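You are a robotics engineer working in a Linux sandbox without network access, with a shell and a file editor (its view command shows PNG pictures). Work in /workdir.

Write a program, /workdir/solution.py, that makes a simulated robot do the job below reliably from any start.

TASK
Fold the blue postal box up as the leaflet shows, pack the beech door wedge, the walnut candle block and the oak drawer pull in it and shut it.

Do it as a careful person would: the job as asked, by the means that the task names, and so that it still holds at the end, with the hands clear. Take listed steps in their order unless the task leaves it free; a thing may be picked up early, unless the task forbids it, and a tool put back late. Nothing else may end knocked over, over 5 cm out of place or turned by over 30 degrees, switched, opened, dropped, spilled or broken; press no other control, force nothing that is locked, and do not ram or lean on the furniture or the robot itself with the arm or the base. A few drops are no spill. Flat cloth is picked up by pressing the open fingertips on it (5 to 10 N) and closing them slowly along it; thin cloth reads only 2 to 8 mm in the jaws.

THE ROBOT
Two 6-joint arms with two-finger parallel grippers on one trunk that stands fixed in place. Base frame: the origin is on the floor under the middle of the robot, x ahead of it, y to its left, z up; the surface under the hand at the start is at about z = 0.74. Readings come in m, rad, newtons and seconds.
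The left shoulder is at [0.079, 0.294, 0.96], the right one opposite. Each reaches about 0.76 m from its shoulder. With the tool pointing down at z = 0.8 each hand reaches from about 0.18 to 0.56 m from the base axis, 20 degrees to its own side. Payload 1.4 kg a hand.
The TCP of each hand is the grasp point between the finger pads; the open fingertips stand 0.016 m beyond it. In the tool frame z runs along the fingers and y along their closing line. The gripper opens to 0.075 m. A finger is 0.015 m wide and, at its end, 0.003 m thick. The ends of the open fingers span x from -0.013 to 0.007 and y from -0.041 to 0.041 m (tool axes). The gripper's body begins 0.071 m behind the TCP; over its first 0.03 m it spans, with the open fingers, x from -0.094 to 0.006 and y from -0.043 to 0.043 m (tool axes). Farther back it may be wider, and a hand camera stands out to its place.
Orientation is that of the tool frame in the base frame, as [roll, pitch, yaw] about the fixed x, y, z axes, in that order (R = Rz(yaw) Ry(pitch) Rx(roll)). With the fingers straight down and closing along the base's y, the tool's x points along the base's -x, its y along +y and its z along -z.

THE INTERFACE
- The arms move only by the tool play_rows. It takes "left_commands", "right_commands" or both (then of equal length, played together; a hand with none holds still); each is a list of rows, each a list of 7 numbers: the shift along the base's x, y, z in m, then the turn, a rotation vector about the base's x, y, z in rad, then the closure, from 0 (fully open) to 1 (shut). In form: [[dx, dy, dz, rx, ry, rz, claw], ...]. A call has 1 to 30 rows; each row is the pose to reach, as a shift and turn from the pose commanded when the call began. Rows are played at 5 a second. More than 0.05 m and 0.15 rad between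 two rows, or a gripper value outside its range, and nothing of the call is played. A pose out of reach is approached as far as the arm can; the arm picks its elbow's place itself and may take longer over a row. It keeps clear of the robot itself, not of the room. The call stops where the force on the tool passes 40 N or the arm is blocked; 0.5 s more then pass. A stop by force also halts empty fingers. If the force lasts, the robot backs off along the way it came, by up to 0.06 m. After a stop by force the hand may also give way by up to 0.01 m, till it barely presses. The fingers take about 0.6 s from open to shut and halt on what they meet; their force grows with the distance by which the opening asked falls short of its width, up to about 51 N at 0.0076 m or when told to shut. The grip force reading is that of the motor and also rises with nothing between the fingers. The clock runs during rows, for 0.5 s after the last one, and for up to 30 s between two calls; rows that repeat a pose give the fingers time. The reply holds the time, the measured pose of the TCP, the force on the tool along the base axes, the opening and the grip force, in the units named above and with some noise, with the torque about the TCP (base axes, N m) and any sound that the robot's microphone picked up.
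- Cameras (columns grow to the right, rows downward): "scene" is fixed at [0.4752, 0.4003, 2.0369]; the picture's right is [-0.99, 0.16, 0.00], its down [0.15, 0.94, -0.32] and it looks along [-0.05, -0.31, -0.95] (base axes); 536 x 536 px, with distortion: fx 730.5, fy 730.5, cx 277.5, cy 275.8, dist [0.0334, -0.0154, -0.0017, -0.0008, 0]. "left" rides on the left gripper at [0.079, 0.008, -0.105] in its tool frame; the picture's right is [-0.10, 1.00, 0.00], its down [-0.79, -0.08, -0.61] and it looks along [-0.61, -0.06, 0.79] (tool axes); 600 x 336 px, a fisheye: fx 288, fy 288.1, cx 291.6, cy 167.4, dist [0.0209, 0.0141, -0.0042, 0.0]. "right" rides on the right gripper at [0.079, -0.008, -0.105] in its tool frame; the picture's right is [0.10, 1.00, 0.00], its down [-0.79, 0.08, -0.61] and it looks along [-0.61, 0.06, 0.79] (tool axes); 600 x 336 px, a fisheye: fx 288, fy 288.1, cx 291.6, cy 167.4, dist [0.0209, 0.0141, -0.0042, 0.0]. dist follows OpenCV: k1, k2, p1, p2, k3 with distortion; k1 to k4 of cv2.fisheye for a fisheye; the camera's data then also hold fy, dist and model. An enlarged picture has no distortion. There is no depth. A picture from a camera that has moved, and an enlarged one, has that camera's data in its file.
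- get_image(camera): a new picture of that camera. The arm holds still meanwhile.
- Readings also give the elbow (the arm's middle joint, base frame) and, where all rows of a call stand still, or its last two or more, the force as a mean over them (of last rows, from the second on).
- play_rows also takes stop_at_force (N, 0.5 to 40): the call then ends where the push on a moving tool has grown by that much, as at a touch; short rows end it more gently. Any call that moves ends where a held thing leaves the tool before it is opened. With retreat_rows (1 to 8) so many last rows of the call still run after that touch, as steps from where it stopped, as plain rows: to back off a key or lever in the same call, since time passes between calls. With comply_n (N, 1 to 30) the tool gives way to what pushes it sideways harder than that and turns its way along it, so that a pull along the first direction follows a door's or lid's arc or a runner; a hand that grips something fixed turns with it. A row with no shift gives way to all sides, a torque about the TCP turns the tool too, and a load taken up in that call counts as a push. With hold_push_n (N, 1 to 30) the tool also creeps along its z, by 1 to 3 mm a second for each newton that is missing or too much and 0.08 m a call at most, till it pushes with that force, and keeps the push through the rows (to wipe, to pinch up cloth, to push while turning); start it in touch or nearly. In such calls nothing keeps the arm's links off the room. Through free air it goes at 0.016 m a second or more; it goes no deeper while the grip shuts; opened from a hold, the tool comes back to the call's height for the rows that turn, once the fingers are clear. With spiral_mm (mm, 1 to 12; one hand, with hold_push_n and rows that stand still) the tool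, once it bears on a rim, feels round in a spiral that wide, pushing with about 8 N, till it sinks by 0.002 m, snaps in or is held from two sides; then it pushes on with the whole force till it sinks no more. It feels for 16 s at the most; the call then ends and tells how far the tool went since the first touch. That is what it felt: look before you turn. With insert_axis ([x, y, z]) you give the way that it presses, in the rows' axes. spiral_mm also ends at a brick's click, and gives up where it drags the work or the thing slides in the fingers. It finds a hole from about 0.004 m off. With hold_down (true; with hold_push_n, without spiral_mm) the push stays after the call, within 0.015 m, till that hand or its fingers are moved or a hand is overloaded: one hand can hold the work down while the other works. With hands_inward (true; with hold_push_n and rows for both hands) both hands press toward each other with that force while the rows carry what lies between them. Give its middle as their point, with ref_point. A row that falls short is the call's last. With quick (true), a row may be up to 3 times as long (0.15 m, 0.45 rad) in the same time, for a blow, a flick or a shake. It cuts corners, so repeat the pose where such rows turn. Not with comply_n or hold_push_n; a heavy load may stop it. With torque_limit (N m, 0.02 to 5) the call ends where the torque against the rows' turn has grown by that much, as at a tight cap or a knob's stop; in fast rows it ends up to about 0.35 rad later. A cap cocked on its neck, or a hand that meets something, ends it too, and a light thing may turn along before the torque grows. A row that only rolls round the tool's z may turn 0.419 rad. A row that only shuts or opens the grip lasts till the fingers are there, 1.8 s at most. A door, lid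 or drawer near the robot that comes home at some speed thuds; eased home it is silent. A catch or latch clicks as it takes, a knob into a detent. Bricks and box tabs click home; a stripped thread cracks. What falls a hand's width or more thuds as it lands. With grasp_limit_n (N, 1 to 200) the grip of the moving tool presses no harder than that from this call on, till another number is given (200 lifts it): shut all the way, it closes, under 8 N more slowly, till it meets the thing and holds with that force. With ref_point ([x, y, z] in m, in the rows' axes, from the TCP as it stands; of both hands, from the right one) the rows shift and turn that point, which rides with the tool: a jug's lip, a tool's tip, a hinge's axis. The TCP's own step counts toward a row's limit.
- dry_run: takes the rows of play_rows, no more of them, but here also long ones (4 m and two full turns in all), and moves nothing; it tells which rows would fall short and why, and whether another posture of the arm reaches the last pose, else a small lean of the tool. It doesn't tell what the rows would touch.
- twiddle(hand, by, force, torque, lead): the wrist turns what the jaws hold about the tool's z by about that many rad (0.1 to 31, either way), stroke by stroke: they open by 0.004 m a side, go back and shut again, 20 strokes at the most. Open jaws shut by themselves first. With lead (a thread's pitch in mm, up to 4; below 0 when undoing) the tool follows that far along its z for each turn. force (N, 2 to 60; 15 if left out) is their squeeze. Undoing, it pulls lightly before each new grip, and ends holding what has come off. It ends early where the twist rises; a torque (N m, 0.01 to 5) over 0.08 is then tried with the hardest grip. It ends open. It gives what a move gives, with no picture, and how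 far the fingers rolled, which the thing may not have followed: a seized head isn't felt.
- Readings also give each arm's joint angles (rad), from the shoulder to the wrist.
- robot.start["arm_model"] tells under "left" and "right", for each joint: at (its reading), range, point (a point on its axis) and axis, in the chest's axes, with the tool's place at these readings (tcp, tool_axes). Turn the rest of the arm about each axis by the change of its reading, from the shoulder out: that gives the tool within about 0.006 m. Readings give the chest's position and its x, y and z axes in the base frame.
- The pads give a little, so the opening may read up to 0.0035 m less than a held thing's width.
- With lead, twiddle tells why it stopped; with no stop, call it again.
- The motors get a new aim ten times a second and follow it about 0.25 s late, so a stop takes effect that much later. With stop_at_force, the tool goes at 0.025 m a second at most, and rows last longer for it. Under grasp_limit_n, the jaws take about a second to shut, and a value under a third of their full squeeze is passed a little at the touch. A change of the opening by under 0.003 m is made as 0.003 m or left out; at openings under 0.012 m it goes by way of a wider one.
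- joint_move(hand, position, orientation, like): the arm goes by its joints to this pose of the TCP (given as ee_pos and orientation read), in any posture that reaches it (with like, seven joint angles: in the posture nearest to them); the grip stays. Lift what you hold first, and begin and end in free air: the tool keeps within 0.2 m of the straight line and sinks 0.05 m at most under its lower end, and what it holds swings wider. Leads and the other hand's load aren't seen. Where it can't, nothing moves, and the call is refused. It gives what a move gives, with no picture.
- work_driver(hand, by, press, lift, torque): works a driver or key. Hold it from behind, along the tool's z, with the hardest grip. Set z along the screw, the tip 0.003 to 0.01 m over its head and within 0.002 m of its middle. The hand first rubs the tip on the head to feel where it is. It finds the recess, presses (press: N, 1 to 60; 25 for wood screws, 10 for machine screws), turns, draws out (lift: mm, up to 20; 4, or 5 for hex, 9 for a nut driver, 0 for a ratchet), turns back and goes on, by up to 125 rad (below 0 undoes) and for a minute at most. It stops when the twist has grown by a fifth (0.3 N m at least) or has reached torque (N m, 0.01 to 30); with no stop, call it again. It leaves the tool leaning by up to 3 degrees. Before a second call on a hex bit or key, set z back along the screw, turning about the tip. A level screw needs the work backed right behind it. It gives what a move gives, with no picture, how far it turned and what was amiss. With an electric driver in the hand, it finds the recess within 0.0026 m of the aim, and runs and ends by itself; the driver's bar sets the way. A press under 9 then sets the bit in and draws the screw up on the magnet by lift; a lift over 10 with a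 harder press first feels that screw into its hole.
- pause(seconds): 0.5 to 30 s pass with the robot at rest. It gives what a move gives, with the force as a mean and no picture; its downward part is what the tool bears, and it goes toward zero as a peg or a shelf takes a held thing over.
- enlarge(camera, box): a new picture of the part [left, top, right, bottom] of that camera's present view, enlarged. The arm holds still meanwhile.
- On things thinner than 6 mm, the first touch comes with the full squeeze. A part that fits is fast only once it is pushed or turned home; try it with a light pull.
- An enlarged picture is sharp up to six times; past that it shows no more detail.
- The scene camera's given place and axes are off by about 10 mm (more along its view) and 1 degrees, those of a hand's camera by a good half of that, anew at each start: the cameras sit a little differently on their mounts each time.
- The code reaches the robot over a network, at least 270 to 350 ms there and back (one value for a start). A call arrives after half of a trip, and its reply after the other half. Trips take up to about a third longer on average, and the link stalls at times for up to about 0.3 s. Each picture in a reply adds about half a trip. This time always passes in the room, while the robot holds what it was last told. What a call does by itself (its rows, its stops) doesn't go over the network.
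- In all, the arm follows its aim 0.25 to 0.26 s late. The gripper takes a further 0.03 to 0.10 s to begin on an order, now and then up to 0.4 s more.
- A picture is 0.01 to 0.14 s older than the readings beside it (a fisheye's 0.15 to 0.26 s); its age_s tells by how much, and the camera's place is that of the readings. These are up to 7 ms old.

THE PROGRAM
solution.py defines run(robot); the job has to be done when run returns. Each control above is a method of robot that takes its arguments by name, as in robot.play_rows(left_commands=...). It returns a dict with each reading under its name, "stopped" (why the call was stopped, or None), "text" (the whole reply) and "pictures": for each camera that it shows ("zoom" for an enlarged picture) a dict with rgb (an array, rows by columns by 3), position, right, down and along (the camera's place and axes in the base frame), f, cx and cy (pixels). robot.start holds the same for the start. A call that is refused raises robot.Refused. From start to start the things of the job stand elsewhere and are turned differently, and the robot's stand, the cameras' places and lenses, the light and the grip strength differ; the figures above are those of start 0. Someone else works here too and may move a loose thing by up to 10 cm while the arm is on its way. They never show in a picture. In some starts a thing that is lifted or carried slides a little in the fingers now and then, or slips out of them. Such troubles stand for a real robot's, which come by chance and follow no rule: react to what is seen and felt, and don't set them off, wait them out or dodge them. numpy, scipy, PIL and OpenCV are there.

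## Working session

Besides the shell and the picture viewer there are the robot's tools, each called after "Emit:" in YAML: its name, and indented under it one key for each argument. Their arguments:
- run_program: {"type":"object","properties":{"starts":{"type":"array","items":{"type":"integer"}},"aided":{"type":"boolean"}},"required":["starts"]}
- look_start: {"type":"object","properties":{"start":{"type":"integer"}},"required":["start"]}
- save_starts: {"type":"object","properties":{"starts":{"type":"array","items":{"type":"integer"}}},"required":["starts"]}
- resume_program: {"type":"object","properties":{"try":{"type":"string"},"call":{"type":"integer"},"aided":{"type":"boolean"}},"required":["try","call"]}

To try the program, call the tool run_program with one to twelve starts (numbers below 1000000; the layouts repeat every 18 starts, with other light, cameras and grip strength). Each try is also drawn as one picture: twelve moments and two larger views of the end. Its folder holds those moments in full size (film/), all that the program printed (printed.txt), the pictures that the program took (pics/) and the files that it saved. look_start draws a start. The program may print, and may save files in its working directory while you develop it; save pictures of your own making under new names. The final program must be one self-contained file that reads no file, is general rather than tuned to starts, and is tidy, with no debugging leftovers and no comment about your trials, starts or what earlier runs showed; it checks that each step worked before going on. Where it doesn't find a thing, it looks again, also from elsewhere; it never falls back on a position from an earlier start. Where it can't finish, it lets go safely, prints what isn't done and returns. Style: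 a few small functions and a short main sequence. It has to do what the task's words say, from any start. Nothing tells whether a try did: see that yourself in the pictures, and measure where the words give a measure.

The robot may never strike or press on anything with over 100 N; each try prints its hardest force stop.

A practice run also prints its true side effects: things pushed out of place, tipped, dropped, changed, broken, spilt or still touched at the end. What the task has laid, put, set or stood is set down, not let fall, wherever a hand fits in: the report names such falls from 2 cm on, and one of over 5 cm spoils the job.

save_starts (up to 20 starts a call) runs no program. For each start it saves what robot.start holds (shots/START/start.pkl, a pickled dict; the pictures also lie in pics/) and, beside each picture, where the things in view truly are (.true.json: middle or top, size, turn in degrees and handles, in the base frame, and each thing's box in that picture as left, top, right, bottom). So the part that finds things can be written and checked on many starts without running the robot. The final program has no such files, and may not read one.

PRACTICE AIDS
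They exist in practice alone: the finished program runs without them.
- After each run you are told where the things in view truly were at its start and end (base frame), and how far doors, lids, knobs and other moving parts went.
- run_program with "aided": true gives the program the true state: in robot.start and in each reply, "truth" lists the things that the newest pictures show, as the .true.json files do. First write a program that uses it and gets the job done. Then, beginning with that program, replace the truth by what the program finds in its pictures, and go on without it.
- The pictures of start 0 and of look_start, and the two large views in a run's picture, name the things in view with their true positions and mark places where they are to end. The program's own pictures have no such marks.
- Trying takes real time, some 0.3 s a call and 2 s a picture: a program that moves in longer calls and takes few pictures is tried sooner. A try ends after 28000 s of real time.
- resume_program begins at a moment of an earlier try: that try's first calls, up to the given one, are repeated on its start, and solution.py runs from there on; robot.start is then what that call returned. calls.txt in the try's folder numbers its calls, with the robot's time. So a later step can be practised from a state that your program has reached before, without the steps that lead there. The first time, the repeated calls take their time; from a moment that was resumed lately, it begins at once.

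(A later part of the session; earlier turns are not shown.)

```bash
cd /workdir && cat src/g_shape.py src/h_plan.py src/i_bench.py
```

```text
# ---------------------------------------------------------------- clearances

def beads(a, b, r0, r1, n):
    return np.linspace([*a, r0], [*b, r1], n) / 1e3


# Balls (x, y, z, radius) in the fingertips' frame that fill one finger and the rest of a hand.
FINGER = np.vstack([beads((3.5, 1, -2), (2, 4, -28), 2, 4.5, 3), beads((-3.5, 1, -2), (-22, 4, -28), 2, 4.5, 3),
                    beads((0, 7, -42), (-29, 7, -42), 7.5, 7, 2), beads((-4, 10, -57), (-46, 10, -57), 11, 10, 3),
                    beads((-5, 12, -74), (-85, 12, -76), 12, 11, 4)])
HAND = np.vstack([beads((-7, y, -95), (-79, y, -95), 17, 17, 4) for y in (-28, 0, 28)]
                 + [beads((-44, 0, -124), (-44, 0, -194), 31, 31, 3), beads((-82, 0, -117), (-82, 0, -117), 18, 18, 1),
                    beads((5, 0, -133), (55, 0, -133), 12, 12, 3), beads((85, 0, -130), (85, 0, -130), 21, 21, 1)])
EXTREMES = [3, 11, 14, 19]       # the balls of a hand that stand out farthest
TIPS = 12                        # so many of an arm's balls, the first ones, are meant to touch things
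CHEST = (np.eye(4), np.array([-0.16, -0.46, 0.79]), np.array([0.169, 0.46, 0.848]))


def hand_balls(width, T, load=Arm.load):
    """Middles and radii of the balls that fill a hand with its fingertips at T."""
    sides = np.tile([1, -1], len(FINGER))[:, None]
    hand = np.vstack([np.repeat(FINGER, 2, 0) * np.c_[sides ** 2, sides, sides ** 2, sides ** 2], HAND, load])
    spread = np.multiply.outer(width, np.vstack([sides * Y / 2, np.zeros((len(hand) - len(sides), 3))]))
    return apply(T, hand[:, :3] + spread), hand[:, 3]


def arm_balls(arm, q, width):
    """Middles and radii of the balls that fill an arm, but for its shoulder."""
    q = q + arm.error[0]
    shoulder, elbow, fore, wrist = np.moveaxis(arm.skeleton(q)[0][..., None, :], -3, 0)
    across = heading(arm.sign * q[..., :1] + np.pi / 2)
    up, out = np.cross(unit(fore - elbow), across), np.cross(unit(wrist - fore), across)
    s = np.linspace(0, 1, 6)[:, None]
    links = np.concatenate([shoulder + (elbow - shoulder) * s[3:], elbow + (fore - elbow) * s + 0.058 * (1 - s) * up,
                            (fore + wrist) / 2, wrist + 0.052 * out], -2)
    hand, radii = hand_balls(width, arm.read(q), arm.load)
    middles = np.concatenate([hand, links], -2)
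    radii = np.r_[radii, np.array([35, 40, 45, 42, 38, 35, 33, 33, 36, 34, 37]) / 1e3]
    return np.float32(apply(arm.footing(arm.error), middles)), np.float32(radii)


def gaps(balls, blocks):
    """How far each ball stays from the nearest of some blocks (pose, low corner, high corner)."""
    middles, radii = balls
    nearest = np.ones(middles.shape[:-1])
    for T, low, high in blocks:
        beyond = np.abs((middles - apply(T, (low + high) / 2)) @ T[:3, :3]) - (high - low) / 2
        nearest = np.minimum(nearest, np.sqrt((np.maximum(beyond, 0) ** 2).sum(-1)))
    return nearest - radii


def ball_gap(a, b):
    """How far two sets of balls stay apart."""
    square = (a[0] ** 2).sum(-1)[..., :, None] + (b[0] ** 2).sum(-1)[..., None, :] - 2 * a[0] @ np.swapaxes(b[0], -1, -2)
    return ((np.sqrt(np.abs(square)) - b[1]).min(-1) - a[1]).min(-1)


def over_table(balls):
    return balls[0][..., 2] - balls[1] - TABLE


# ---------------------------------------------------------------- planning

Stroke = namedtuple("Stroke", "poses widths pushes speed")      # of the fingertips, in the box's frame
Work = namedtuple("Work", "strokes holds press cost how")       # the other hand may press at one of the holds
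Task = namedtuple("Task", "works moving states enough", defaults=((), 0.006))   # states: angles that moving panels pass
Plan = namedtuple("Plan", "room arm work hold")                 # hold: the other hand's pose in the box's frame
AMPLE = 0.02                                                    # more room than this is no better
HOLD, HOVER = 15.0, 0.06                                        # the holding hand's push, and its height before
HOLD_TURNS = np.array([(yaw, toward, lean) for yaw in rad(np.arange(0, 360, 24)) for lean in rad([12, 30, 45])
                       for toward in rad(np.arange(0, 360, 30 if lean > 0.3 else 90))])


def stroke(frame, R, points, widths, pushes=(0, 0, 0), speed=0.08, side=np.zeros(3)):
    """The pad of the finger on that side (with none, the middle) goes through points of a frame."""
    points = np.atleast_2d(points)
    widths = np.broadcast_to(widths, len(points))
    aside = R[..., 1] * np.sign(R[..., 1] @ side)[..., None] * widths[:, None] / 2
    return Stroke(frame @ pose(R, points - aside), widths, wrench(pushes, frame[:3, :3]) + np.zeros((len(points), 6)), speed)


def chain(*strokes):
    return Stroke(*(np.concatenate([s[k] for s in strokes]) for k in range(3)), strokes[0].speed)


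def arc(radius, angles, along=0.0):
    """Points round a crease, in its frame."""
    angles = np.atleast_1d(angles)
    return np.c_[radius * np.cos(angles), along + 0 * angles, radius * np.sin(angles)]


def corner_drop(R):
    """How far the fingertips' lowest corner lies under their middle."""
    return 0.006 * np.abs(R[..., 2, 0])


def elbow_room(arm, T, width, push, things, panels):
    """The balls of an arm at some poses and at its aims for them, and the room that it has, in m or tens of rad."""
    q, margin = arm.solve(T)
    aim = q + arm.strain(q, push)
    balls, aimed = arm_balls(arm, q, width), arm_balls(arm, aim, width)
    margin = np.minimum.reduce([margin, arm.margin(aim), 2.25 - q[..., 2]])
    card = np.minimum(gaps(balls, panels), over_table(balls))[..., TIPS:].min(-1)
    give = np.linalg.norm(aimed[0][..., 0, :] - balls[0][..., 0, :], axis=-1)
    room = np.minimum.reduce([(margin - 0.03) / 10, card + 0.004, gaps(balls, things).min(-1) - 0.008,
                              gaps(aimed, [CHEST]).min(-1) - 0.008, (0.135 - give) / 2])
    return q, np.stack([balls[0], aimed[0]]), balls[1], room


def presses(points):
    """All the poses in which shut fingers may press on some points."""
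    R = leaning(*HOLD_TURNS.T)
    return pose(R, np.array(points)[:, None] + corner_drop(R)[:, None] * Z).reshape(-1, 4, 4)


def best_hold(arm, box, work, things, table, panels, swept):
    """The best of a work's holds, clear of the balls that the other arm sweeps."""
    down, press = box.T @ work.holds, work.press
    cost = 0.006 * (1 + down[:, 2, 2]) + np.linspace(0, 0.002, len(down))
    able = (arm.solve(down)[1] > 0.1) & (inside(table, down[:, :3, 3]) > 0.005)
    best = -1, None
    if not able.any():
        return best
    down, cost = down[able], cost[able]
    _, middles, radii, room = elbow_room(arm, np.stack([down, backed(down, HOVER)]), 0, [[box.T[:3, :3] @ press], [0 * Z]], things, panels)
    room = np.minimum(room.min(0), AMPLE) - cost
    for batch in np.array_split(np.argsort(-room), len(room) // 40 + 1):
        if room[batch[0]] <= best[0] + 0.001:
            break
        apart = np.minimum(ball_gap((middles[:, 0, batch], radii), swept).min(0),
                           ball_gap((middles[0, 1, batch], radii), [part[:len(radii)] for part in swept]))
        score = np.minimum(room[batch], apart - 0.02 - cost[batch])
        if score.max() > best[0]:
            best = score.max(), inv(box.T) @ down[batch[score.argmax()]]
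    return best


def joined(works):
    """The poses, openings and pushes of each work, as arrays."""
    return [np.array([np.concatenate([s[k] for s in work.strokes]) for work in works]) for k in range(3)]


def backing(table, T, pushes):
    """The room that the table's edge leaves to fingertips that press down hard."""
    return np.where(pushes[..., 2] < -10, (inside(table, T[..., :3, 3]) - 0.015) / 2, 1)


def hopes(arms, places, table, works):
    """For each place of the box, the most room that the joints, the table and the robot's chest leave to any of the works."""
    poses, widths, pushes = joined(works)
    best = np.full(len(places), -1.0)
    for arm in arms:
        T = places[:, None, None] @ poses
        q, margin = arm.solve(T)
        room = np.minimum((np.minimum(margin, 2.25 - q[..., 2]) - 0.03) / 10, backing(table, T, pushes))
        room = np.minimum(room, gaps((apply(T, HAND[EXTREMES, :3]), HAND[EXTREMES, 3]), [CHEST]).min(-1) - 0.008)
        best = np.maximum(best, (np.minimum(room.min(-1), AMPLE) - [work.cost for work in works]).max(-1))
    return best


def choose(arms, box, things, table, task):
    """The arm and the way of working that leave the most room, with a hold for the other hand if one is asked for."""
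    works, standing = task.works, box.blocks(set(PANELS) - set(task.moving))
    if not works:
        return Plan(-1, None, None, None)
    passing = standing + [block for angles in task.states for block in box.folded(angles).blocks(task.moving)]
    poses, widths, pushes = joined(works)
    options = []
    for arm in arms:
        q, middles, radii, room = elbow_room(arm, box.T @ poses, widths, wrench(pushes, box.T[:3, :3]), things, standing)
        room = np.minimum(room, backing(table, box.T @ poses, pushes)).min(1)
        room = np.minimum(room, AMPLE) - [work.cost for work in works] - (np.abs(np.diff(q, axis=1)).max((1, 2)) > 2)
        options += [(room[k], arm, work, middles[:, k], radii) for k, work in enumerate(works)]
    best = Plan(-1, None, None, None)
    for room, arm, work, middles, radii in sorted(options, key=lambda option: -option[0])[:12]:
        if room <= max(best.room + 0.002, -0.015):
            break
        hold = None
        if work.holds is not None:
            other = arms[1 - arms.index(arm)]
            held, hold = best_hold(other, box, work, things, table, passing, outstanding(middles, radii))
            room = min(room, held - work.cost)
        if room > best.room:
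            best = Plan(room, arm, work, hold)
    return best


def outstanding(middles, radii, count=7):
    """The balls of a few of an arm's postures, the first one first, that stand for all of them."""
    middles = middles.reshape(-1, len(radii), 3)
    picked = [0]
    for _ in range(count - 1):
        picked.append(np.abs(middles[:, None] - middles[picked]).max((2, 3)).min(1).argmax())
    return middles[picked].reshape(-1, 3), np.tile(radii, count)


def standby(arm):
    """Joint angles with the hand out of the way, on its own side."""
    return arm.solve(pose(upright(np.pi + arm.aside), arm.foot * [1, 1, 0] + 0.26 * heading(arm.aside) + 0.98 * Z))[0]


def route(arms, goals, widths, things, panels, rng):
    """Joint angles for both arms to pass through on the way to their goals, clear of all things and of each other."""
    ends = np.array([[arm.goal for arm in arms], [goals.get(arm, arm.goal) for arm in arms]])
    free = np.array([arm in goals for arm in arms])[:, None]
    away = np.array([standby(arm) for arm in arms])
    best = np.inf, None
    for spread in (0, 0.1, 0.2, 0.3, 0.4, 0.4, 0.6, 0.6):
        count = 60 if spread else 1
        share = np.sort(rng.uniform(-0.3, 1.3, (count, 2, 2, 1)), 1).clip(0, 1) if spread else np.reshape([.3, .6], (1, 2, 1, 1))
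        vias = ends[0] + share * (ends[1] - ends[0])
        vias += free * spread * (rng.uniform(0, 2, (count, 1, 2, 1)) ** 2 / 2 * (away - vias)
                                 + rng.normal(size=(count, 1, 2, 6)) * 0.6 - np.array([0, 1, 1, -2, 0, 0]) / 3)
        ways = np.concatenate([np.broadcast_to(ends[:1], (count, 1, 2, 6)), vias, np.broadcast_to(ends[1:], (count, 1, 2, 6))], 1)
        q = np.concatenate([np.linspace(ways[:, k], ways[:, k + 1], 9, axis=1) for k in range(3)], 1)
        balls = [arm_balls(arm, q[:, :, k], max(arm.width, widths.get(arm, 0))) for k, arm in enumerate(arms)]
        tips = [arm_balls(arm, q[:, :, k], min(arm.width, widths.get(arm, JAW))) for k, arm in enumerate(arms)]
        rooms = [ball_gap(*balls) - 0.02]
        for k, arm in enumerate(arms):
            rooms += [gaps(balls[k], things).min(-1) - 0.01, np.minimum(gaps(balls[k], panels), over_table(balls[k])).min(-1),
                      gaps((tips[k][0][..., :TIPS, :], tips[k][1][:TIPS]), things + panels).min(-1), arm.margin(q[:, :, k]) / 5]
        rooms = np.array(rooms)
        lack = (np.minimum(np.minimum(rooms[..., :1], rooms[..., -1:]) - 0.003, 0.015) - rooms).max((0, 2)).clip(0)
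        cost = 1000 * lack + (np.abs(np.diff(ways, axis=1)) * [2, 2, 1, 1, 1, 1]).max((2, 3)).sum(1)
        if cost.min() < best[0]:
            best = cost.min(), ways[cost.argmin()], lack[cost.argmin()]
        if best[2] < 0.001:
            break
    log("route", spread, best[0], best[2])
    if best[2] > 0.012:
        raise Failed("no free way for the arms")
    return {arm: best[1][1:, k] for k, arm in enumerate(arms) if arm in goals}


# ---------------------------------------------------------------- the bench

HOME = np.array([0.4, 0.0])      # where the middle of the blank is best worked on


def grown(block, by):
    return block[0], block[1] - by, block[2] + by


def item_block(name, T):
    return T, SIZES[name] * np.array([-0.5, -0.5, 0]), SIZES[name] * np.array([0.5, 0.5, 1])


class Bench:
    """The hands, and what is known of the things before them."""

    def __init__(self, robot):
        self.hands = Hands(robot)
        self.scene = np.eye(4)           # takes the scene camera's given pose to its true one
        self.box, self.guesses = Box(flat_pose(*TABLE_MIDDLE)), []      # guesses: angles that the next look may find
        self.items, self.packed = {}, {}                                # poses on the table, and in the box
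        self.leaflet, self.table, self.mirrors = [], None, [1, -1]
        self.margin = 0.03               # round all things, for as long as the arms' errors aren't known
        self.rng, self.whim = np.random.default_rng(0), 0.001           # whim: how much chance has to say in a plan

    def things(self, but=None):
        blocks = self.leaflet + [item_block(name, T) for name, T in self.items.items() if name != but]
        return [CHEST] + [grown(block, self.margin) for block in blocks]

    def contents(self):
        return [item_block(name, self.box.T @ T) for name, T in self.packed.items()]

    def scene_view(self, points=None, doubt=(0.003, 0.001)):
        """The scene camera's view, enlarged round some points if they are given."""
        picture = self.hands.robot.start["pictures"]["scene"]
        size = np.array(picture["rgb"].shape[1::-1])
        if points is None:
            picture = self.hands.picture("scene")
        else:
            pixels = project(picture, self.scene @ camera_pose(picture), points)
            half = np.clip(np.ptp(pixels, axis=0).max() / 2 + 12, 45, size.min() / 2)
            middle = np.clip((pixels.min(0) + pixels.max(0)) / 2, half, size - half)
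            picture = self.hands.enlarged(np.r_[middle - half, middle + half])
        return View(picture, self.scene @ camera_pose(picture), doubt)

    def hand_view(self, arm):
        self.hands.restate(arm)
        return View(self.hands.picture(arm.side), arm.camera(), (0.0007, 0.003))

    def expect(self, name, likely, low, high):
        """Tells the next look at what angle a crease is likely to rest, and between which ones for sure."""
        self.box.angles[name] = likely
        self.guesses = [{name: angle} for angle in np.arange(low, high, 0.002 / min(depth(name) * len(family(name)), 0.12))]

    def look(self, arm=None):
        """Finds the box's place and angles anew, above all as a hand in free air sees them; gives how far it has moved."""
        views = [self.hand_view(arm)] if arm else []
        views.append(self.scene_view(apply(self.box.T, self.box.corners())))
        box, share = track(views, self.box, self.guesses)
        if share < 0.45:
            views.append(self.scene_view())
            rough = find_box(views, self.box, place_of(self.box.T), [0.15, 0.15, rad(48)])
            box, share = max([(box, share)] + [track(views, rough, self.guesses) for _ in [rough] if rough], key=lambda found: found[1])
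        if share < 0.2:
            raise Failed("the box isn't to be seen")
        moved = np.abs(apply(inv(self.box.T) @ box.T, self.box.corners()) - self.box.corners()).max()
        self.box, self.guesses = box, []
        return moved

    def travel(self, poses, widths=None):
        """Takes hands through free air to poses, or to joint angles."""
        goals = {arm: arm.solve(T)[0] if np.ndim(T) == 2 else T for arm, T in poses.items()}
        self.hands.swing(route(self.hands.arms, goals, widths or {}, self.things(), self.box.blocks(), self.rng), widths)

    def stand_by(self):
        self.travel({arm: standby(arm) for arm in self.hands.arms})

    def let_go(self):
        """Takes both hands back from whatever they touch, and out of the way."""
        for arm in self.hands.arms:
            if arm.tip()[2, 3] < TABLE + 0.12:
                self.hands.grip(arm, arm.width + 0.012, grasp_limit_n=200)
                with suppress(Failed):
                    self.hands.withdraw(arm, HOVER)
        self.stand_by()

    def plan_at(self, T, task):
        """The best plan for a task with the box standing at T."""
        return choose(self.hands.arms, Box(T, self.box.angles), self.things(), self.table, task)

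    def free_ways(self, starts, ends, slack=0.001):
        """Whether the box can slide in a straight line from each of some places (x, y, yaw) to the other."""
        edges = apply(flat_pose(*np.linspace(starts, ends, 9).T), self.box.edges())
        clear = np.array([gaps((edges, 0.01), [grown(block, -0.01 * (X + Y))]).min(-1) for block in self.things()])
        return (clear >= np.minimum(clear[..., :1], [0] + [0.015] * 7 + [0.025]) - slack).all((0, -1))

    def places(self):
        """Where the box can slide to, what speaks against each place, and the first stop on the way there."""
        here = place_of(self.box.T)
        spots = np.r_[HOME, here[2]] + grid([0.14, 0.27, rad(72)], [0.02, 0.03, rad(12)])
        spots = spots[inside(self.table, apply(flat_pose(*spots.T), self.box.corners(["floor"]))).min(-1) > 0]
        spots = spots[gaps((apply(flat_pose(*spots.T), self.box.corners()), 0), self.things()).min(-1) > 0.015]
        direct = self.free_ways(here, spots)
        stops, ways = spots.copy(), np.where(direct, np.linalg.norm((spots - here) * [1, 1, 0.2], axis=1), np.inf)
        for k in self.rng.permutation(np.flatnonzero(direct))[:12]:
            onward = 0.15 + ways[k] + np.linalg.norm((spots - spots[k]) * [1, 1, 0.2], axis=1)
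            better = np.flatnonzero(onward < ways)
            better = better[self.free_ways(spots[k], spots[better])]
            stops[better], ways[better] = spots[k], onward[better]
        T, stops, ways = (values[ways < np.inf] for values in (flat_pose(*spots.T), flat_pose(*stops.T), ways))
        astray = np.linalg.norm(apply(T, [0.04 * Y])[:, 0, :2] - HOME, axis=1) + 0.2 * np.abs(T[:, 0, 1])
        return T, 0.025 * (ways + astray - astray.min(initial=1)), stops

    def better_place(self, task, room, enough):
        """Where the box is worth sliding next for a task that has so much room now, or None."""
        places, costs, stops = self.places()
        best = min(room + 0.003, enough) - 0.02 * (room < 0), None
        hope = np.minimum(hopes(self.hands.arms, places, self.table, task.works), 0.014) - costs
        for k in np.argsort(-hope)[:50]:
            if hope[k] < best[0] + 0.002:
                break
            there = self.plan_at(places[k], task).room
            if there > room + 0.002 and min(there, 0.014) - costs[k] > best[0]:
                best = min(there, 0.014) - costs[k], stops[k]
        return best[1]

    def plan(self, task):
        """The best plan for a task, if need be after the box is slid to a better place."""
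        task = task._replace(works=[work._replace(cost=work.cost + self.rng.uniform(0, self.whim)) for work in task.works])
        plan = self.plan_at(self.box.T, task)
        for enough in np.minimum(task.enough, [1, 0.001, 0.001, 0.001]):
            log("plan", task.moving[:1], plan.room, describe(plan))
            if plan.room >= enough or (place := self.better_place(task, plan.room, enough)) is None:
                break
            slide(self, place)
            plan = self.plan_at(self.box.T, task)
        if plan.room < -0.006:
            raise Failed("the hands have no room")
        return plan

    def begin(self, plan, gap=0):
        """Brings the working hand to its start, and has the other one press the card down or keep away."""
        arm, other, first = plan.arm, self.hands.other(plan.arm), plan.work.strokes[0]
        aside = standby(other) if plan.hold is None else backed(self.box.T @ plan.hold, HOVER)
        self.travel({arm: self.box.T @ first.poses[0], other: aside}, {arm: first.widths[0], other: gap})
        if self.look(arm) > 0.03:
            raise Failed("the box has been moved")
        if plan.hold is not None:
            down = self.box.T @ plan.hold
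            self.hands.line(other, [raised(backed(down, 0.004), 0.005), down, down, down], 0.06, push=np.outer([0, -1, -5, -10], Z))

    def do(self, arm, s, **options):
        """Makes a stroke; one that ends in free air is taken to its end even after a stop."""
        poses = self.box.T @ s.poses
        reply = self.hands.line(arm, poses, s.speed, s.widths, wrench(s.pushes, self.box.T[:3, :3]), **options)
        if reply["stopped"] and not s.pushes[-1].any():
            self.hands.line(arm, [arm.tip(), poses[-1]], s.speed, s.widths[-1], **options)

    def do_both(self, strokes):
        """Takes both hands at once to the ends of their strokes."""
        self.hands.together({arm: (self.box.T @ s.poses[-1], s.widths[-1], wrench(s.pushes[-1], self.box.T[:3, :3]))
                             for arm, s in strokes.items()})

    def place(self, arm, name, side=0):
        """Where a hand's fingertips are in the frame of a crease: their middle, or the inner (-1) or outer (1) one."""
        T = inv(self.box.T @ self.box.crease(name)) @ arm.tip()
        return T[:3, 3] + side * T[:3, 1] * np.sign(T[0, 1]) * arm.width / 2 - corner_drop(T[:3, :3]) * Z

    def end(self, plan):
        """Has the holding hand let go, and looks at what has come of the work."""
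        if plan.hold is not None:
            self.hands.withdraw(self.hands.other(plan.arm), HOVER)
        self.look(plan.arm)


def box_grips(bench):
    """Ways to take the box along, by a wall or by pressing on its floor: the fingertips' pose, opening and push."""
    box, grips = bench.box, []
    turns = [upright(yaw) @ about(1, pitch) for yaw in (np.pi / 2, -np.pi / 2) for pitch in rad([0, 25, -25])]
    for wall in ("side+", "side-"):
        if box.angles[wall] > rad(70):
            grips += [(box.crease(wall) @ pose(R, arc(0.033, box.angles[wall], along)[0]), 0.028, 0, wall)
                      for R in turns for along in (0, 0.04, -0.04)]
    if not grips:
        grips = [(pose(about(2, yaw) @ R, [u, v, CARD + corner_drop(R)]), 0.06, 13, "floor")
                 for R in turns for yaw in rad([0, 45, 90, 135]) for u, v in ((0, 0), (0.04, 0), (-0.04, 0), (0, 0.04))]
    return [(T, width, press) for T, width, press, held in grips
            if gaps(hand_balls(width, box.T @ T), box.blocks(set(PANELS) - {held}) + bench.contents()).min() > 0.001]


def slide(bench, goal):
    """Slides the box to another place, unless a look shows that something has got in the way."""
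    def way():
        return inv(bench.box.T) @ between(bench.box.T, goal, np.linspace(0, 1, 7))
    review(bench)
    here, works = place_of(bench.box.T), []
    if not bench.free_ways(here, here + wrap(place_of(goal) - here), 0.005):
        return
    for grip, width, press in box_grips(bench):
        poses = np.array([raised(grip, 0.05), *(way() @ grip), raised(way()[-1] @ grip, 0.05)])
        works.append(Work([Stroke(poses, np.full(9, width), wrench(np.outer([0] + [-press] * 7 + [0], Z)), 0.08)],
                          None, None, 0.002 * abs(grip[2, 0]), (grip, width, press)))
    plan = bench.plan(Task(works, NAMES, enough=-1))
    hands, arm, (grip, width, press) = bench.hands, plan.arm, plan.work.how
    bench.begin(plan)
    poses = bench.box.T @ way() @ grip
    hands.line(arm, [raised(poses[0], 0.005), poses[0], poses[0]], 0.07, push=np.outer([0, 0.2, 1], -press * Z))
    if not press:
        hands.grip(arm, 0, grasp_limit_n=15)
    bench.box.T = goal
    hands.line(arm, poses, 0.07, push=press * (0.25 * unit(poses[-1, :3, 3] - poses[0, :3, 3] + 0.01 * Z) - Z))
    hands.grip(arm, width, grasp_limit_n=200)
    hands.withdraw(arm, 0.05)
    bench.look(arm)
```

```bash
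cd /workdir && cat src/k_fold.py
```

```text
# ---------------------------------------------------------------- side walls, wings and flap

# For each kind of panel: how far it is bent (degrees), for how long (s), and at what angle it must rest at least.
FOLDS = {"side": (150, 12, 77), "ear": (158, 4, 77), "wing": (165, 5, 92), "flap": (100, 0.5, 42)}


def kind(name):
    return name.strip("+-").split()[-1]


def sprung(angle):
    """Where a crease comes to rest that was bent so far."""
    return 0.57 * (angle - rad(12))


def fold_each(bench, names, task_of, fold):
    """Folds panels till they stay up, always the one within the best reach first."""
    for _ in range(3 * len(names)):
        names = [name for name in names if bench.box.angles[name] < rad(FOLDS[kind(name)][2])]
        if not names:
            return
        tasks = [task_of(bench.box, name) for name in names]
        fold(bench, bench.plan(max(tasks, key=lambda task: bench.plan_at(bench.box.T, task).room)))
    raise Failed("a panel doesn't stay up")


class Nip:
    """The jaws stand across a crease: the inner finger pins the card, the outer one takes the panel up and over."""

    def __init__(self, name, yaw, pitch, along):
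        self.name, self.yaw, self.pitch, self.along = name, yaw, pitch, along

    def stroke(self, box, back, rolls, widths, press=0, lift=0, inward=0, height=0, squeeze=0, speed=0.05):
        """The inner finger stands so far back from the crease, and the hand rolls about its tip."""
        rolls, widths, press, lift, inward, height = np.broadcast_arrays(*map(np.atleast_1d, (rolls, widths, press, lift, inward, height)))
        none = np.zeros(len(rolls))
        R = leaning(self.yaw + none, np.pi + none, rolls) @ about(1, self.pitch)
        points = np.c_[none - back, none + self.along, CARD / 2 + height + corner_drop(R) + 0.002 * np.sin(rolls).clip(0)]
        pushes = np.c_[-inward, none, lift - press, none, -(press + lift) * widths / 2 * np.cos(rolls), none]
        return stroke(box.crease(self.name), R, points, widths, pushes, speed, -X)._replace(widths=widths - squeeze)


def nip_task(box, name):
    middle, aside = (0.225 * box.crease(name)[1, 1], 0.02) if kind(name) == "wing" else (0, 0.04)
    nips = [Nip(name, yaw, pitch, middle + along) for along in (0, aside, -aside) for yaw in rad([90, -90]) for pitch in rad([0, 15, -15])]
    return Task([Work([n.stroke(box, 0.025, 0, JAW, height=0.055), n.stroke(box, 0.025, rad([0, 30, 15]), [0.07, 0.06, 0.02], 28, 4, 4)],
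                      None, None, n.pitch ** 2 / 25, n) for n in nips], [name])


def nip_over(bench, arm, nip, back, roll):
    """Shuts the jaws on a raised panel till it is bent as far as its kind needs, and keeps it so."""
    bend, dwell, _ = FOLDS[kind(nip.name)]
    bend = rad(bend)
    last = max(back * np.cos(roll) + depth(nip.name) * np.cos(bend - roll) + 0.0015, back * np.sin(bend) / np.sin(bend - roll))
    widths = np.linspace(arm.width, min(last, arm.width), 5)[1:]
    rolls = np.interp(widths, [back, back + 0.02], [roll, roll if roll > 0.5 else roll / 2])
    bench.do(arm, nip.stroke(bench.box, back, rolls, widths, 25, inward=3, speed=0.02), grasp_limit_n=15)
    bench.hands.wait(dwell)
    bench.box.angles[nip.name] = sprung(bend)


def nip_once(bench, arm, nip):
    """Bends a panel a stage further: first by friction at its edge, then from below."""
    box, r, rest = bench.box, depth(nip.name), bench.box.angles[nip.name]
    flat, tilt = rest < rad(4), rad(-2.5)
    back = min(JAW - r * np.cos(rest) - 0.005, r + 0.004)
    log("NIP", nip.name, round(np.degrees(rest)), 12, 2, "toward %.2f" % ((box.T @ box.crease(nip.name))[:2, 0] @ unit((arm.tip()[:3, 3] - arm.foot)[:2])), "far %.2f" % np.linalg.norm((arm.tip()[:3, 3] - arm.foot)[:2]), "pitch %.0f" % np.degrees(nip.pitch))
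    edge, roll = back + r * np.cos(rest), np.arctan2(0.013, back)
    bench.expect(nip.name, 2 * rest + rad(8), rest - rad(6), rad(112))
    bench.do(arm, chain(nip.stroke(box, back, tilt, JAW, height=[0.012, 0.005]),
                        nip.stroke(box, back, tilt, [JAW, edge, edge, edge], [3, 6, 14, 21], [-1, -3, -3, -3]),
                        nip.stroke(box, back, tilt, edge, 25, -3 * flat, np.linspace(0, 2, 4), squeeze=0.008)),
             grasp_limit_n=12 if flat else 10)
    if rest < rad(45):
        back = np.clip(arm.width + 0.001 - r * np.cos(rest), back - 0.008, back)
        rolls = np.linspace(0, 5.8 * r if flat else rad(30), 4)
        widths = back * np.cos(rolls) + r * np.cos(np.arcsin(np.minimum(np.sin(rest) + back / r * np.sin(rolls), 0.8)))
        bench.do(arm, nip.stroke(box, back, rolls, widths, 28, [2, 5, 4, 4], 2, squeeze=0.011, speed=0.03))
        roll = rolls[-1]
    if rest > rad(32):
        nip_over(bench, arm, nip, back, roll)
    widths = np.minimum(arm.width + np.array([0.005, 0.03, JAW, JAW]), JAW)
    bench.do(arm, chain(nip.stroke(box, back, roll * np.array([1, 1, 0.5, 0]), widths, [24, 15, 10, 2]),
                        nip.stroke(box, back, 0, JAW, height=[0.004, 0.025])))
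    bench.look(arm)


def nip_up(bench, plan):
    """Raises a panel with one hand, till it stays up."""
    arm, nip = plan.arm, plan.work.how
    bench.begin(plan)
    rests = [-1, -1, bench.box.angles[nip.name]]
    while rests[-3] + rad(3) < rests[-1] < rad(FOLDS[kind(nip.name)][2]):
        nip_once(bench, arm, nip)
        rests.append(bench.box.angles[nip.name])
    bench.hands.line(arm, [raised(arm.tip(arm.goal), 0.045)], grasp_limit_n=200)
    if rests[-1] < rad(FOLDS[kind(nip.name)][2]):
        raise Failed("a panel doesn't come up")


# ---------------------------------------------------------------- the ears

class Ear:
    """The jaws stand astride an ear and turn with it about its crease, from the angle first to the angle last."""

    def __init__(self, name, flip, lean, first, last):
        self.name, self.flip, self.lean, self.first, self.last = name, flip, lean, first, last
        self.cost = 0.012 * (last < rad(140)) + 0.01 * (rad(FOLDS["ear"][0]) - last) + 0.005 * np.linalg.norm(lean) + 0.008 * first

    def stroke(self, box, angles, width, height=0.032, slack=0):
        """With slack, the jaws allow for the side wall's leaning out."""
        side = "side" + self.name[-1]
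        frame = box.folded({side: np.pi / 2}).crease(self.name)
        out = arc(1, angles) @ frame[:3, :3].T
        yaw = azimuth(arc(self.flip, np.maximum(angles, self.first)) @ frame[:3, :3].T)
        width = width + 0.03 * np.sin(self.first - np.array(angles)).clip(0)
        points = frame[:3, 3] * [1, 1, 0] + (0.039 + 0.005 * self.flip) * out + np.multiply.outer(height + 0 * yaw, Z)
        points += np.multiply.outer(slack * 0.045 * np.cos(box.angles[side]), PANELS[side][2])
        return Stroke(pose(upright(yaw) @ about(1, -(heading(yaw) @ self.lean)), points), width + 0 * yaw, wrench(0 * points), 0.07)

    def entering(self, box, above):
        return self.stroke(box, [box.angles[self.name]] * 2, 0.044, np.array([above, 0.032]), np.array([1, 0.7]))


def ear_task(box, name):
    side, end = 1 if name[-1] == "+" else -1, 1 if name[0] == "b" else -1
    holds = presses([[u, v, CARD] for u, v in ((-0.03 * side, -0.04 * end), (0, -0.11 * end), (0.05, -0.17), (-0.05, -0.17),
                                               (0.06, 0.18), (-0.06, 0.18), (0.06, 0.27), (-0.06, 0.27))])
    start, until = box.angles[name], rad(FOLDS["ear"][0])
    ears = [Ear(name, flip, lean, first, last) for last in (until, rad(144), rad(110)) if last > min(1.75 * start + 0.3, until - 0.01)
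            for first in (0, rad(45)) for flip in (1, -1) for lean in (0 * X, 0.3 * X, -0.3 * X, 0.3 * Y, -0.3 * Y)
            if last < until or lean[1] * end <= 0]      # leant over the crease, a finger would push the side wall out
    return Task([Work([ear.entering(box, 0.075), ear.stroke(box, np.linspace(start, ear.last, 7), 0.004),
                       ear.stroke(box, sprung(ear.last), 0.02, 0.075)], holds, -10 * Z, ear.cost, ear) for ear in ears],
                [name], [{name: angle} for angle in rad([45, 90, 135])])


def fold_ear(bench, plan):
    arm, ear = plan.arm, plan.work.how
    bench.begin(plan)
    box, start, rest = bench.box, bench.box.angles[ear.name], sprung(ear.last)
    bench.do(arm, ear.entering(box, 0.05))
    bench.expect(ear.name, rest, start - rad(6), rad(112))
    bench.hands.grip(arm, ear.stroke(box, start, 0.0035).widths[0])
    bench.do(arm, ear.stroke(box, np.linspace(start, ear.last, 12), 0.0035))
    bench.hands.wait(FOLDS["ear"][1])
    bench.do(arm, chain(ear.stroke(box, np.linspace(ear.last, rest, 6), np.linspace(0.0035, 0.016, 6)), ear.stroke(box, rest, 0.02, 0.075)))
    bench.end(plan)


# ---------------------------------------------------------------- raising the front wall

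def behind_edge(front, bend, sink):
    """Where a fingertip stands behind the front wall's panels, so far under their far edge, in the frame of that wall's crease.

    The inner wall is turned by bend from the front wall."""
    slope = front + bend
    edge = arc(0.0508, front) + arc(0.0069, front + bend / 2) + arc(0.0491, slope) + arc(CARD / 2, slope - np.pi / 2)
    return edge - arc(sink, np.maximum(slope, np.pi / 2))


def bend_of(box):
    return box.angles["rim"] + box.angles["inner"]


def expect_front(bench, likely, most):
    """Tells the next look where the front wall may rest; its top may have been bent, too."""
    bench.box.angles["front"] = likely
    bench.guesses = [{"front": front, "rim": bend} for front in np.arange(0, most, rad(2.2)) for bend in rad(np.arange(0, 41, 4))]


class Pad:
    """The pad of the outer finger at the far edge of the front wall's panels, in the frame of that wall's crease."""
    r, lift, press, until = 0.1068, 2.6, 11, rad(70)

    def __init__(self, R, along):
        self.R, self.along = R, along * Y

    def stroke(self, box, points, pushes=(0, 0, 0), speed=0.06):
        return stroke(box.crease("front"), self.R, points + self.along + corner_drop(self.R) * Z, 0.04, pushes, speed, X)

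    def beside(self, *heights):
        return (self.r + 0.007) * X + np.outer(np.array(heights) - CARD / 2, Z)

    def lifting(self, box):
        """Lands beside the flat panels, presses on their edge and takes it up by friction."""
        up = rad([2, 10, 25, 45])
        pushes = arc(-self.press * np.array([1, 1, 0.7, 0.4]), 0.9 * up) + arc(self.lift * np.array([0.3, 0.8, 1, 1]), 0.9 * up + np.pi / 2)
        return [self.stroke(box, self.beside(0.015, 0.004, 0, 0), np.outer([0, 0, -3, -4], Z), 0.05),
                self.stroke(box, self.beside(0, 0, 0) - 0.007 * X, [[-4, 0, -3], [-8, 0, -3], [-self.press, 0, -2]], 0.02),
                self.stroke(box, arc(self.r - 0.003, up) - CARD / 2 * Z, pushes, 0.04), self.stroke(box, self.beside(0.04))]

    def entering(self, box):
        """Gets under the raised edge."""
        return [self.stroke(box, self.beside(0.03, 0.003, 0.001), speed=0.06),
                self.stroke(box, self.beside(0.001, 0.001) - 0.007 * X, np.outer([-2, -self.lift - 1], X), 0.03)]

    def behind(self, box, fronts):
        """Where the pad's end is with the wall pushed to these angles, and its top giving way a little."""
        return behind_edge(fronts, bend_of(box) + rad(16), np.interp(fronts, rad([0, 30]), [0.007, 0.011]))

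    def bending(self, box, fronts, offset=0):
        chords = fronts + bend_of(box) / 2 + rad(8)
        inward, onward = np.interp(chords, rad([10, 30, 55, 75]), [1.3, 1, 0.4, 0]), np.interp(chords, rad([35, 80]), [1.1, 0.7])
        return self.stroke(box, self.behind(box, fronts) + offset, self.lift * (arc(-inward, chords) + arc(onward, chords + np.pi / 2)))

    def leaving(self, box):
        back = self.behind(box, np.linspace(self.until - rad(10), rad(17), 5))
        return self.stroke(box, np.vstack([back, back[-1] * X + (self.r + 0.025) * Z]), speed=0.08)


def front_task(box):
    frame, works = box.crease("front"), []
    for along in (0, 0.018, -0.018):
        holds = presses(apply(frame, [[-back, along + aside, CARD / 2] for back in (0.085, 0.11) for aside in (0, 0.018, -0.018)]))
        for yaw in (np.pi / 2, -np.pi / 2):
            for pitch in rad([0, 15, -15]):
                pad = Pad(leaning(yaw, 0, rad(5)) @ about(1, pitch), along)
                strokes = [pad.stroke(box, pad.beside(0.05)), pad.lifting(box)[2], pad.bending(box, rad([50, 70])), pad.leaving(box)]
                works.append(Work(strokes, holds, 0.6 * pad.press * frame[:3, 0] - 20 * Z, abs(pitch) / 140, pad))
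    return Task(works, family("front"), [{"front": angle} for angle in rad([45, 60, 80])])


def break_front(bench, arm, pad):
    """Breaks the front wall's crease, so that a fingertip fits under the far edge."""
    for _ in range(5):
        if bench.box.angles["front"] + bend_of(bench.box) / 2 > rad(7):
            return
        expect_front(bench, rad(10), rad(24))
        for s in pad.lifting(bench.box):
            bench.do(arm, s, hold=20)
        bench.look(arm)
    raise Failed("the front wall doesn't come up")


def raise_front(bench):
    """Bends the front wall up till it stays well off the table."""
    if bench.box.angles["front"] > rad(25):
        return
    plan = bench.plan(front_task(bench.box))
    arm, pad = plan.arm, plan.work.how
    bench.begin(plan)
    break_front(bench, arm, pad)
    box, offset = bench.box, np.zeros(3)
    fronts = np.linspace(box.angles["front"] - rad(6), pad.until, 5)
    expect_front(bench, sprung(pad.until), rad(46))
    for s in pad.entering(box):
        bench.do(arm, s, hold=HOLD)
    for step in np.c_[fronts[:-1], fronts[1:]]:
        bench.do(arm, pad.bending(box, step, offset), hold=HOLD)
        offset += 0.5 * (pad.behind(box, step)[1] - bench.place(arm, "front", 1)) * [1, 0, 1]
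    bench.do(arm, pad.leaving(bench.box), hold=10)
    bench.end(plan)
    if bench.box.angles["front"] < rad(25):
        raise Failed("the front wall doesn't stay up")


# ---------------------------------------------------------------- rolling the inner wall over the ears

ROLLED = {name: rad(angle) for name, angle in (("front", 90), ("rim", 77), ("inner", 102), ("side+", 88), ("side-", 88),
                                               ("front ear+", 90), ("front ear-", 90))}


class Roller:
    """The inner finger raises the front wall and rolls its top over the ears, while the outer one backs the wall."""

    def __init__(self, R, anew):
        self.R, self.lean = R, rad(26) * anew       # anew: the top is bent over from an earlier try

    def stroke(self, box, points, widths, pushes=(0, 0, 0), speed=0.06, side=0 * X, lean=0.0):
        return stroke(box.crease("front"), about(1, lean) @ self.R, np.array(points) + corner_drop(self.R) * Z, widths, pushes, speed, side)

    def on_top(self, bends, front=np.pi / 2):
        """Where the inner finger is with the inner wall turned so far from the front wall."""
        sink = np.interp(bends, rad([115, 145]), [0.014, 0.012])
        return behind_edge(front, bends, sink) + np.outer(np.interp(bends, rad([60, 120]), [0.003, 0]), X)

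    def raising(self, box):
        """Comes down behind the wall and pushes it upright; over a bent top, the inner finger has to be lifted after that."""
        angles = np.linspace(box.angles["front"], np.pi / 2, 4)
        if self.lean:
            x = arc(0.0508, angles)[:, 0]
            points = np.c_[np.r_[x[0] + [0.016, 0.016], x[1:] + 0.002, 0.002, 0.002], np.zeros(7), [0.11] + [0.036] * 6]
            return self.stroke(box, points, [JAW] * 6 + [0.046], np.outer([0, 0, 2, 3, 4, 4, 4], -X), side=X, lean=self.lean * (np.arange(7) > 4))
        points = self.on_top(bend_of(box) + 0 * angles, angles)
        start = [[0.017, 0, 0.04], [0.017, 0, 0.002]] + np.maximum(arc(0.054, angles[0]) - points[0], 0) * X
        return self.stroke(box, np.vstack([points[0] + start, points]), 0.045, np.vstack([0 * X, 0 * X, arc(1.5, angles + np.pi / 2)]), side=-X)

    def rolling(self, box, bend, front, height, offset=0):
        """From the given height of the inner finger on; the outer one closes in only once it is below the wall's top."""
        lean = np.clip((height - 0.036) / 0.04, 0, self.lean)
        point = self.on_top(bend, front)
        push = arc(-np.interp(bend, rad([30, 70]), [7, 5]), bend) - np.interp(bend, rad([0, 50]), [3, 0]) * Z
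        width = (0.002 + 0.0508 * np.cos(front) - point[0, 0]) / np.cos(lean) if height - 0.04 * lean < 0.043 else 0.05
        return self.stroke(box, point + offset, width, np.minimum(push, [2, 0, 9]), side=-X, lean=lean)

    def pinching(self, box, heights, press=0):
        return self.stroke(box, np.outer(heights, Z) - 0.0035 * X, 0, -press * Z, 0.03)

    def leaving(self, box):
        return self.stroke(box, np.outer([0.01, 0.015, 0.02, 0.09], Z), [0.03, 0.05, 0.07, 0.07], speed=0.08)

    def pressing(self, box, along, force):
        top = np.array([-0.006, along, 0.054])
        return self.stroke(box, top + np.outer([0.012, 0, 0, 0, 0, 0.012], Z), 0.003, np.outer([0, 2, force, force, 0, 0], -Z))


def roll_task(box):
    holds = presses([[u, v, CARD] for v in (0.05, 0.11, 0.18, 0.26) for u in (0, 0.02, -0.02)])
    rollers = [Roller(upright(yaw) @ about(1, pitch), bend_of(box) > rad(60)) for yaw in (np.pi / 2, -np.pi / 2) for pitch in rad([0, 15, -15, 30, -30])]
    return Task([Work([roller.raising(box), *(roller.rolling(box, bend, np.pi / 2, 0.04) for bend in rad([90, 160])), roller.leaving(box)],
                      holds, np.array([0, -4.2, -HOLD]), abs(roller.R[2, 0]) / 140, roller) for roller in rollers],
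                family("front"), [{"front": a, "rim": b, "inner": b} for a, b in rad([[45, 0], [90, 0], [90, 25], [90, 50]])])


def roll_to(bench, arm, roller, front, until, offset):
    """Bends the top in steps, each from where the finger has got to, with the front wall at a given angle; gives the last stroke."""
    bends = rad(np.arange(181))
    for _ in range(12):
        place = bench.place(arm, "front", -1) * [1, 0, 1]
        bend = bends[np.linalg.norm(roller.on_top(bends, front) - place, axis=1).argmin()]
        log("   BEND", round(np.degrees(front)), round(np.degrees(bend)), "place", np.round(place * 1e3)[::2], "offset", np.round(offset * 1e3)[::2])
        if bend > until:
            return True
        aim = min(bend + rad(15 if rad(68) < bend < rad(115) else 25), until + rad(12))
        bench.do(arm, roller.rolling(bench.box, aim, front, place[2], offset), hold=HOLD)
        offset += 0.5 * (roller.on_top(aim, front)[0] - bench.place(arm, "front", -1)) * [1, 0, 1]
        offset.clip([-0.018, 0, -0.028], [0.025, 0, 0.01], offset)
    return False


def press_ears(bench, arm, roller, offset):
    """Presses the top down on the ears, which rights the side walls; the front wall is drawn off, lest it jam them."""
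    place = bench.place(arm, "front", -1) * [1, 0, 1]
    out, farthest = place[0] + 0.004, place[0] + 0.011
    for _ in range(9):
        aim = np.array([out, 0, place[2] - 0.007])
        bench.do(arm, roller.stroke(bench.box, aim + offset, 0.05, [0.5, 0, -5], side=-X), hold=HOLD)
        place = bench.place(arm, "front", -1) * [1, 0, 1]
        log("   PRESS place", np.round(place * 1e3)[::2], "out", round(out * 1e3), "offset", np.round(offset * 1e3)[::2])
        offset += (aim - place) * [0.9, 0, 0.5]
        if place[2] < 0.045:
            break
        if place[2] > aim[2] + 0.004:
            out = np.clip(place[0] + 0.003, out, farthest)


def roll_over(bench, arm, roller):
    """Turns the inner wall down over the ears and pinches it upright."""
    box, offset = bench.box, np.zeros(3)
    bench.do(arm, roller.raising(box), hold=HOLD)
    if not roller.lean and roll_to(bench, arm, roller, np.pi / 2, rad(68), offset):
        press_ears(bench, arm, roller, offset)
    if roll_to(bench, arm, roller, rad(87), rad(142), offset):
        bench.do(arm, roller.stroke(box, [[-0.012, 0, 0.01]], 0.03), hold=HOLD)
        bench.hands.wait(2)
        bench.hands.grip(arm, 0)
        bench.do(arm, roller.pinching(box, [0.012, 0.018, 0.018], -4), hold=10)
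        bench.hands.grip(arm, 0, grasp_limit_n=9)       # held gently, the tabs drop into the mouths of their slots
        bench.do(arm, roller.pinching(box, [0.018, 0.007, 0.007], 5), hold=10)
        bench.hands.wait(2)
        bench.hands.grip(arm, 0.016, grasp_limit_n=200)
    bench.do(arm, roller.leaving(box), hold=10)
    bench.box = box.folded({name: ROLLED[name] for name in ("front", "rim", "inner")})
    bench.guesses = [ROLLED] + [{"front": f, "rim": b, "inner": b} for f in rad(np.arange(36, 76, 3)) for b in rad(np.arange(0, 58, 3))]
    bench.look(arm)


def roll_front(bench):
    """Rolls the front wall's top over the ears, and presses on it till both tabs have clicked home."""
    plan = bench.plan(roll_task(bench.box))
    arm, roller = plan.arm, plan.work.how
    bench.begin(plan)
    if bench.box.angles["front"] < rad(80):
        roll_over(bench, arm, roller)
        bench.hands.clicks *= bench.box.angles["front"] > rad(80)
    for along, force in ((0, 16), (0.045, 24), (-0.045, 24), (0, 30)):
        if bench.hands.clicks < 2 and bench.box.angles["front"] > rad(80):
            bench.do(arm, roller.pressing(bench.box, along, force), hold=10)
    bench.end(plan)
    if bench.hands.clicks < 2 or bench.box.angles["front"] < rad(80):
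        raise Failed("the inner wall's tabs don't click home")
```

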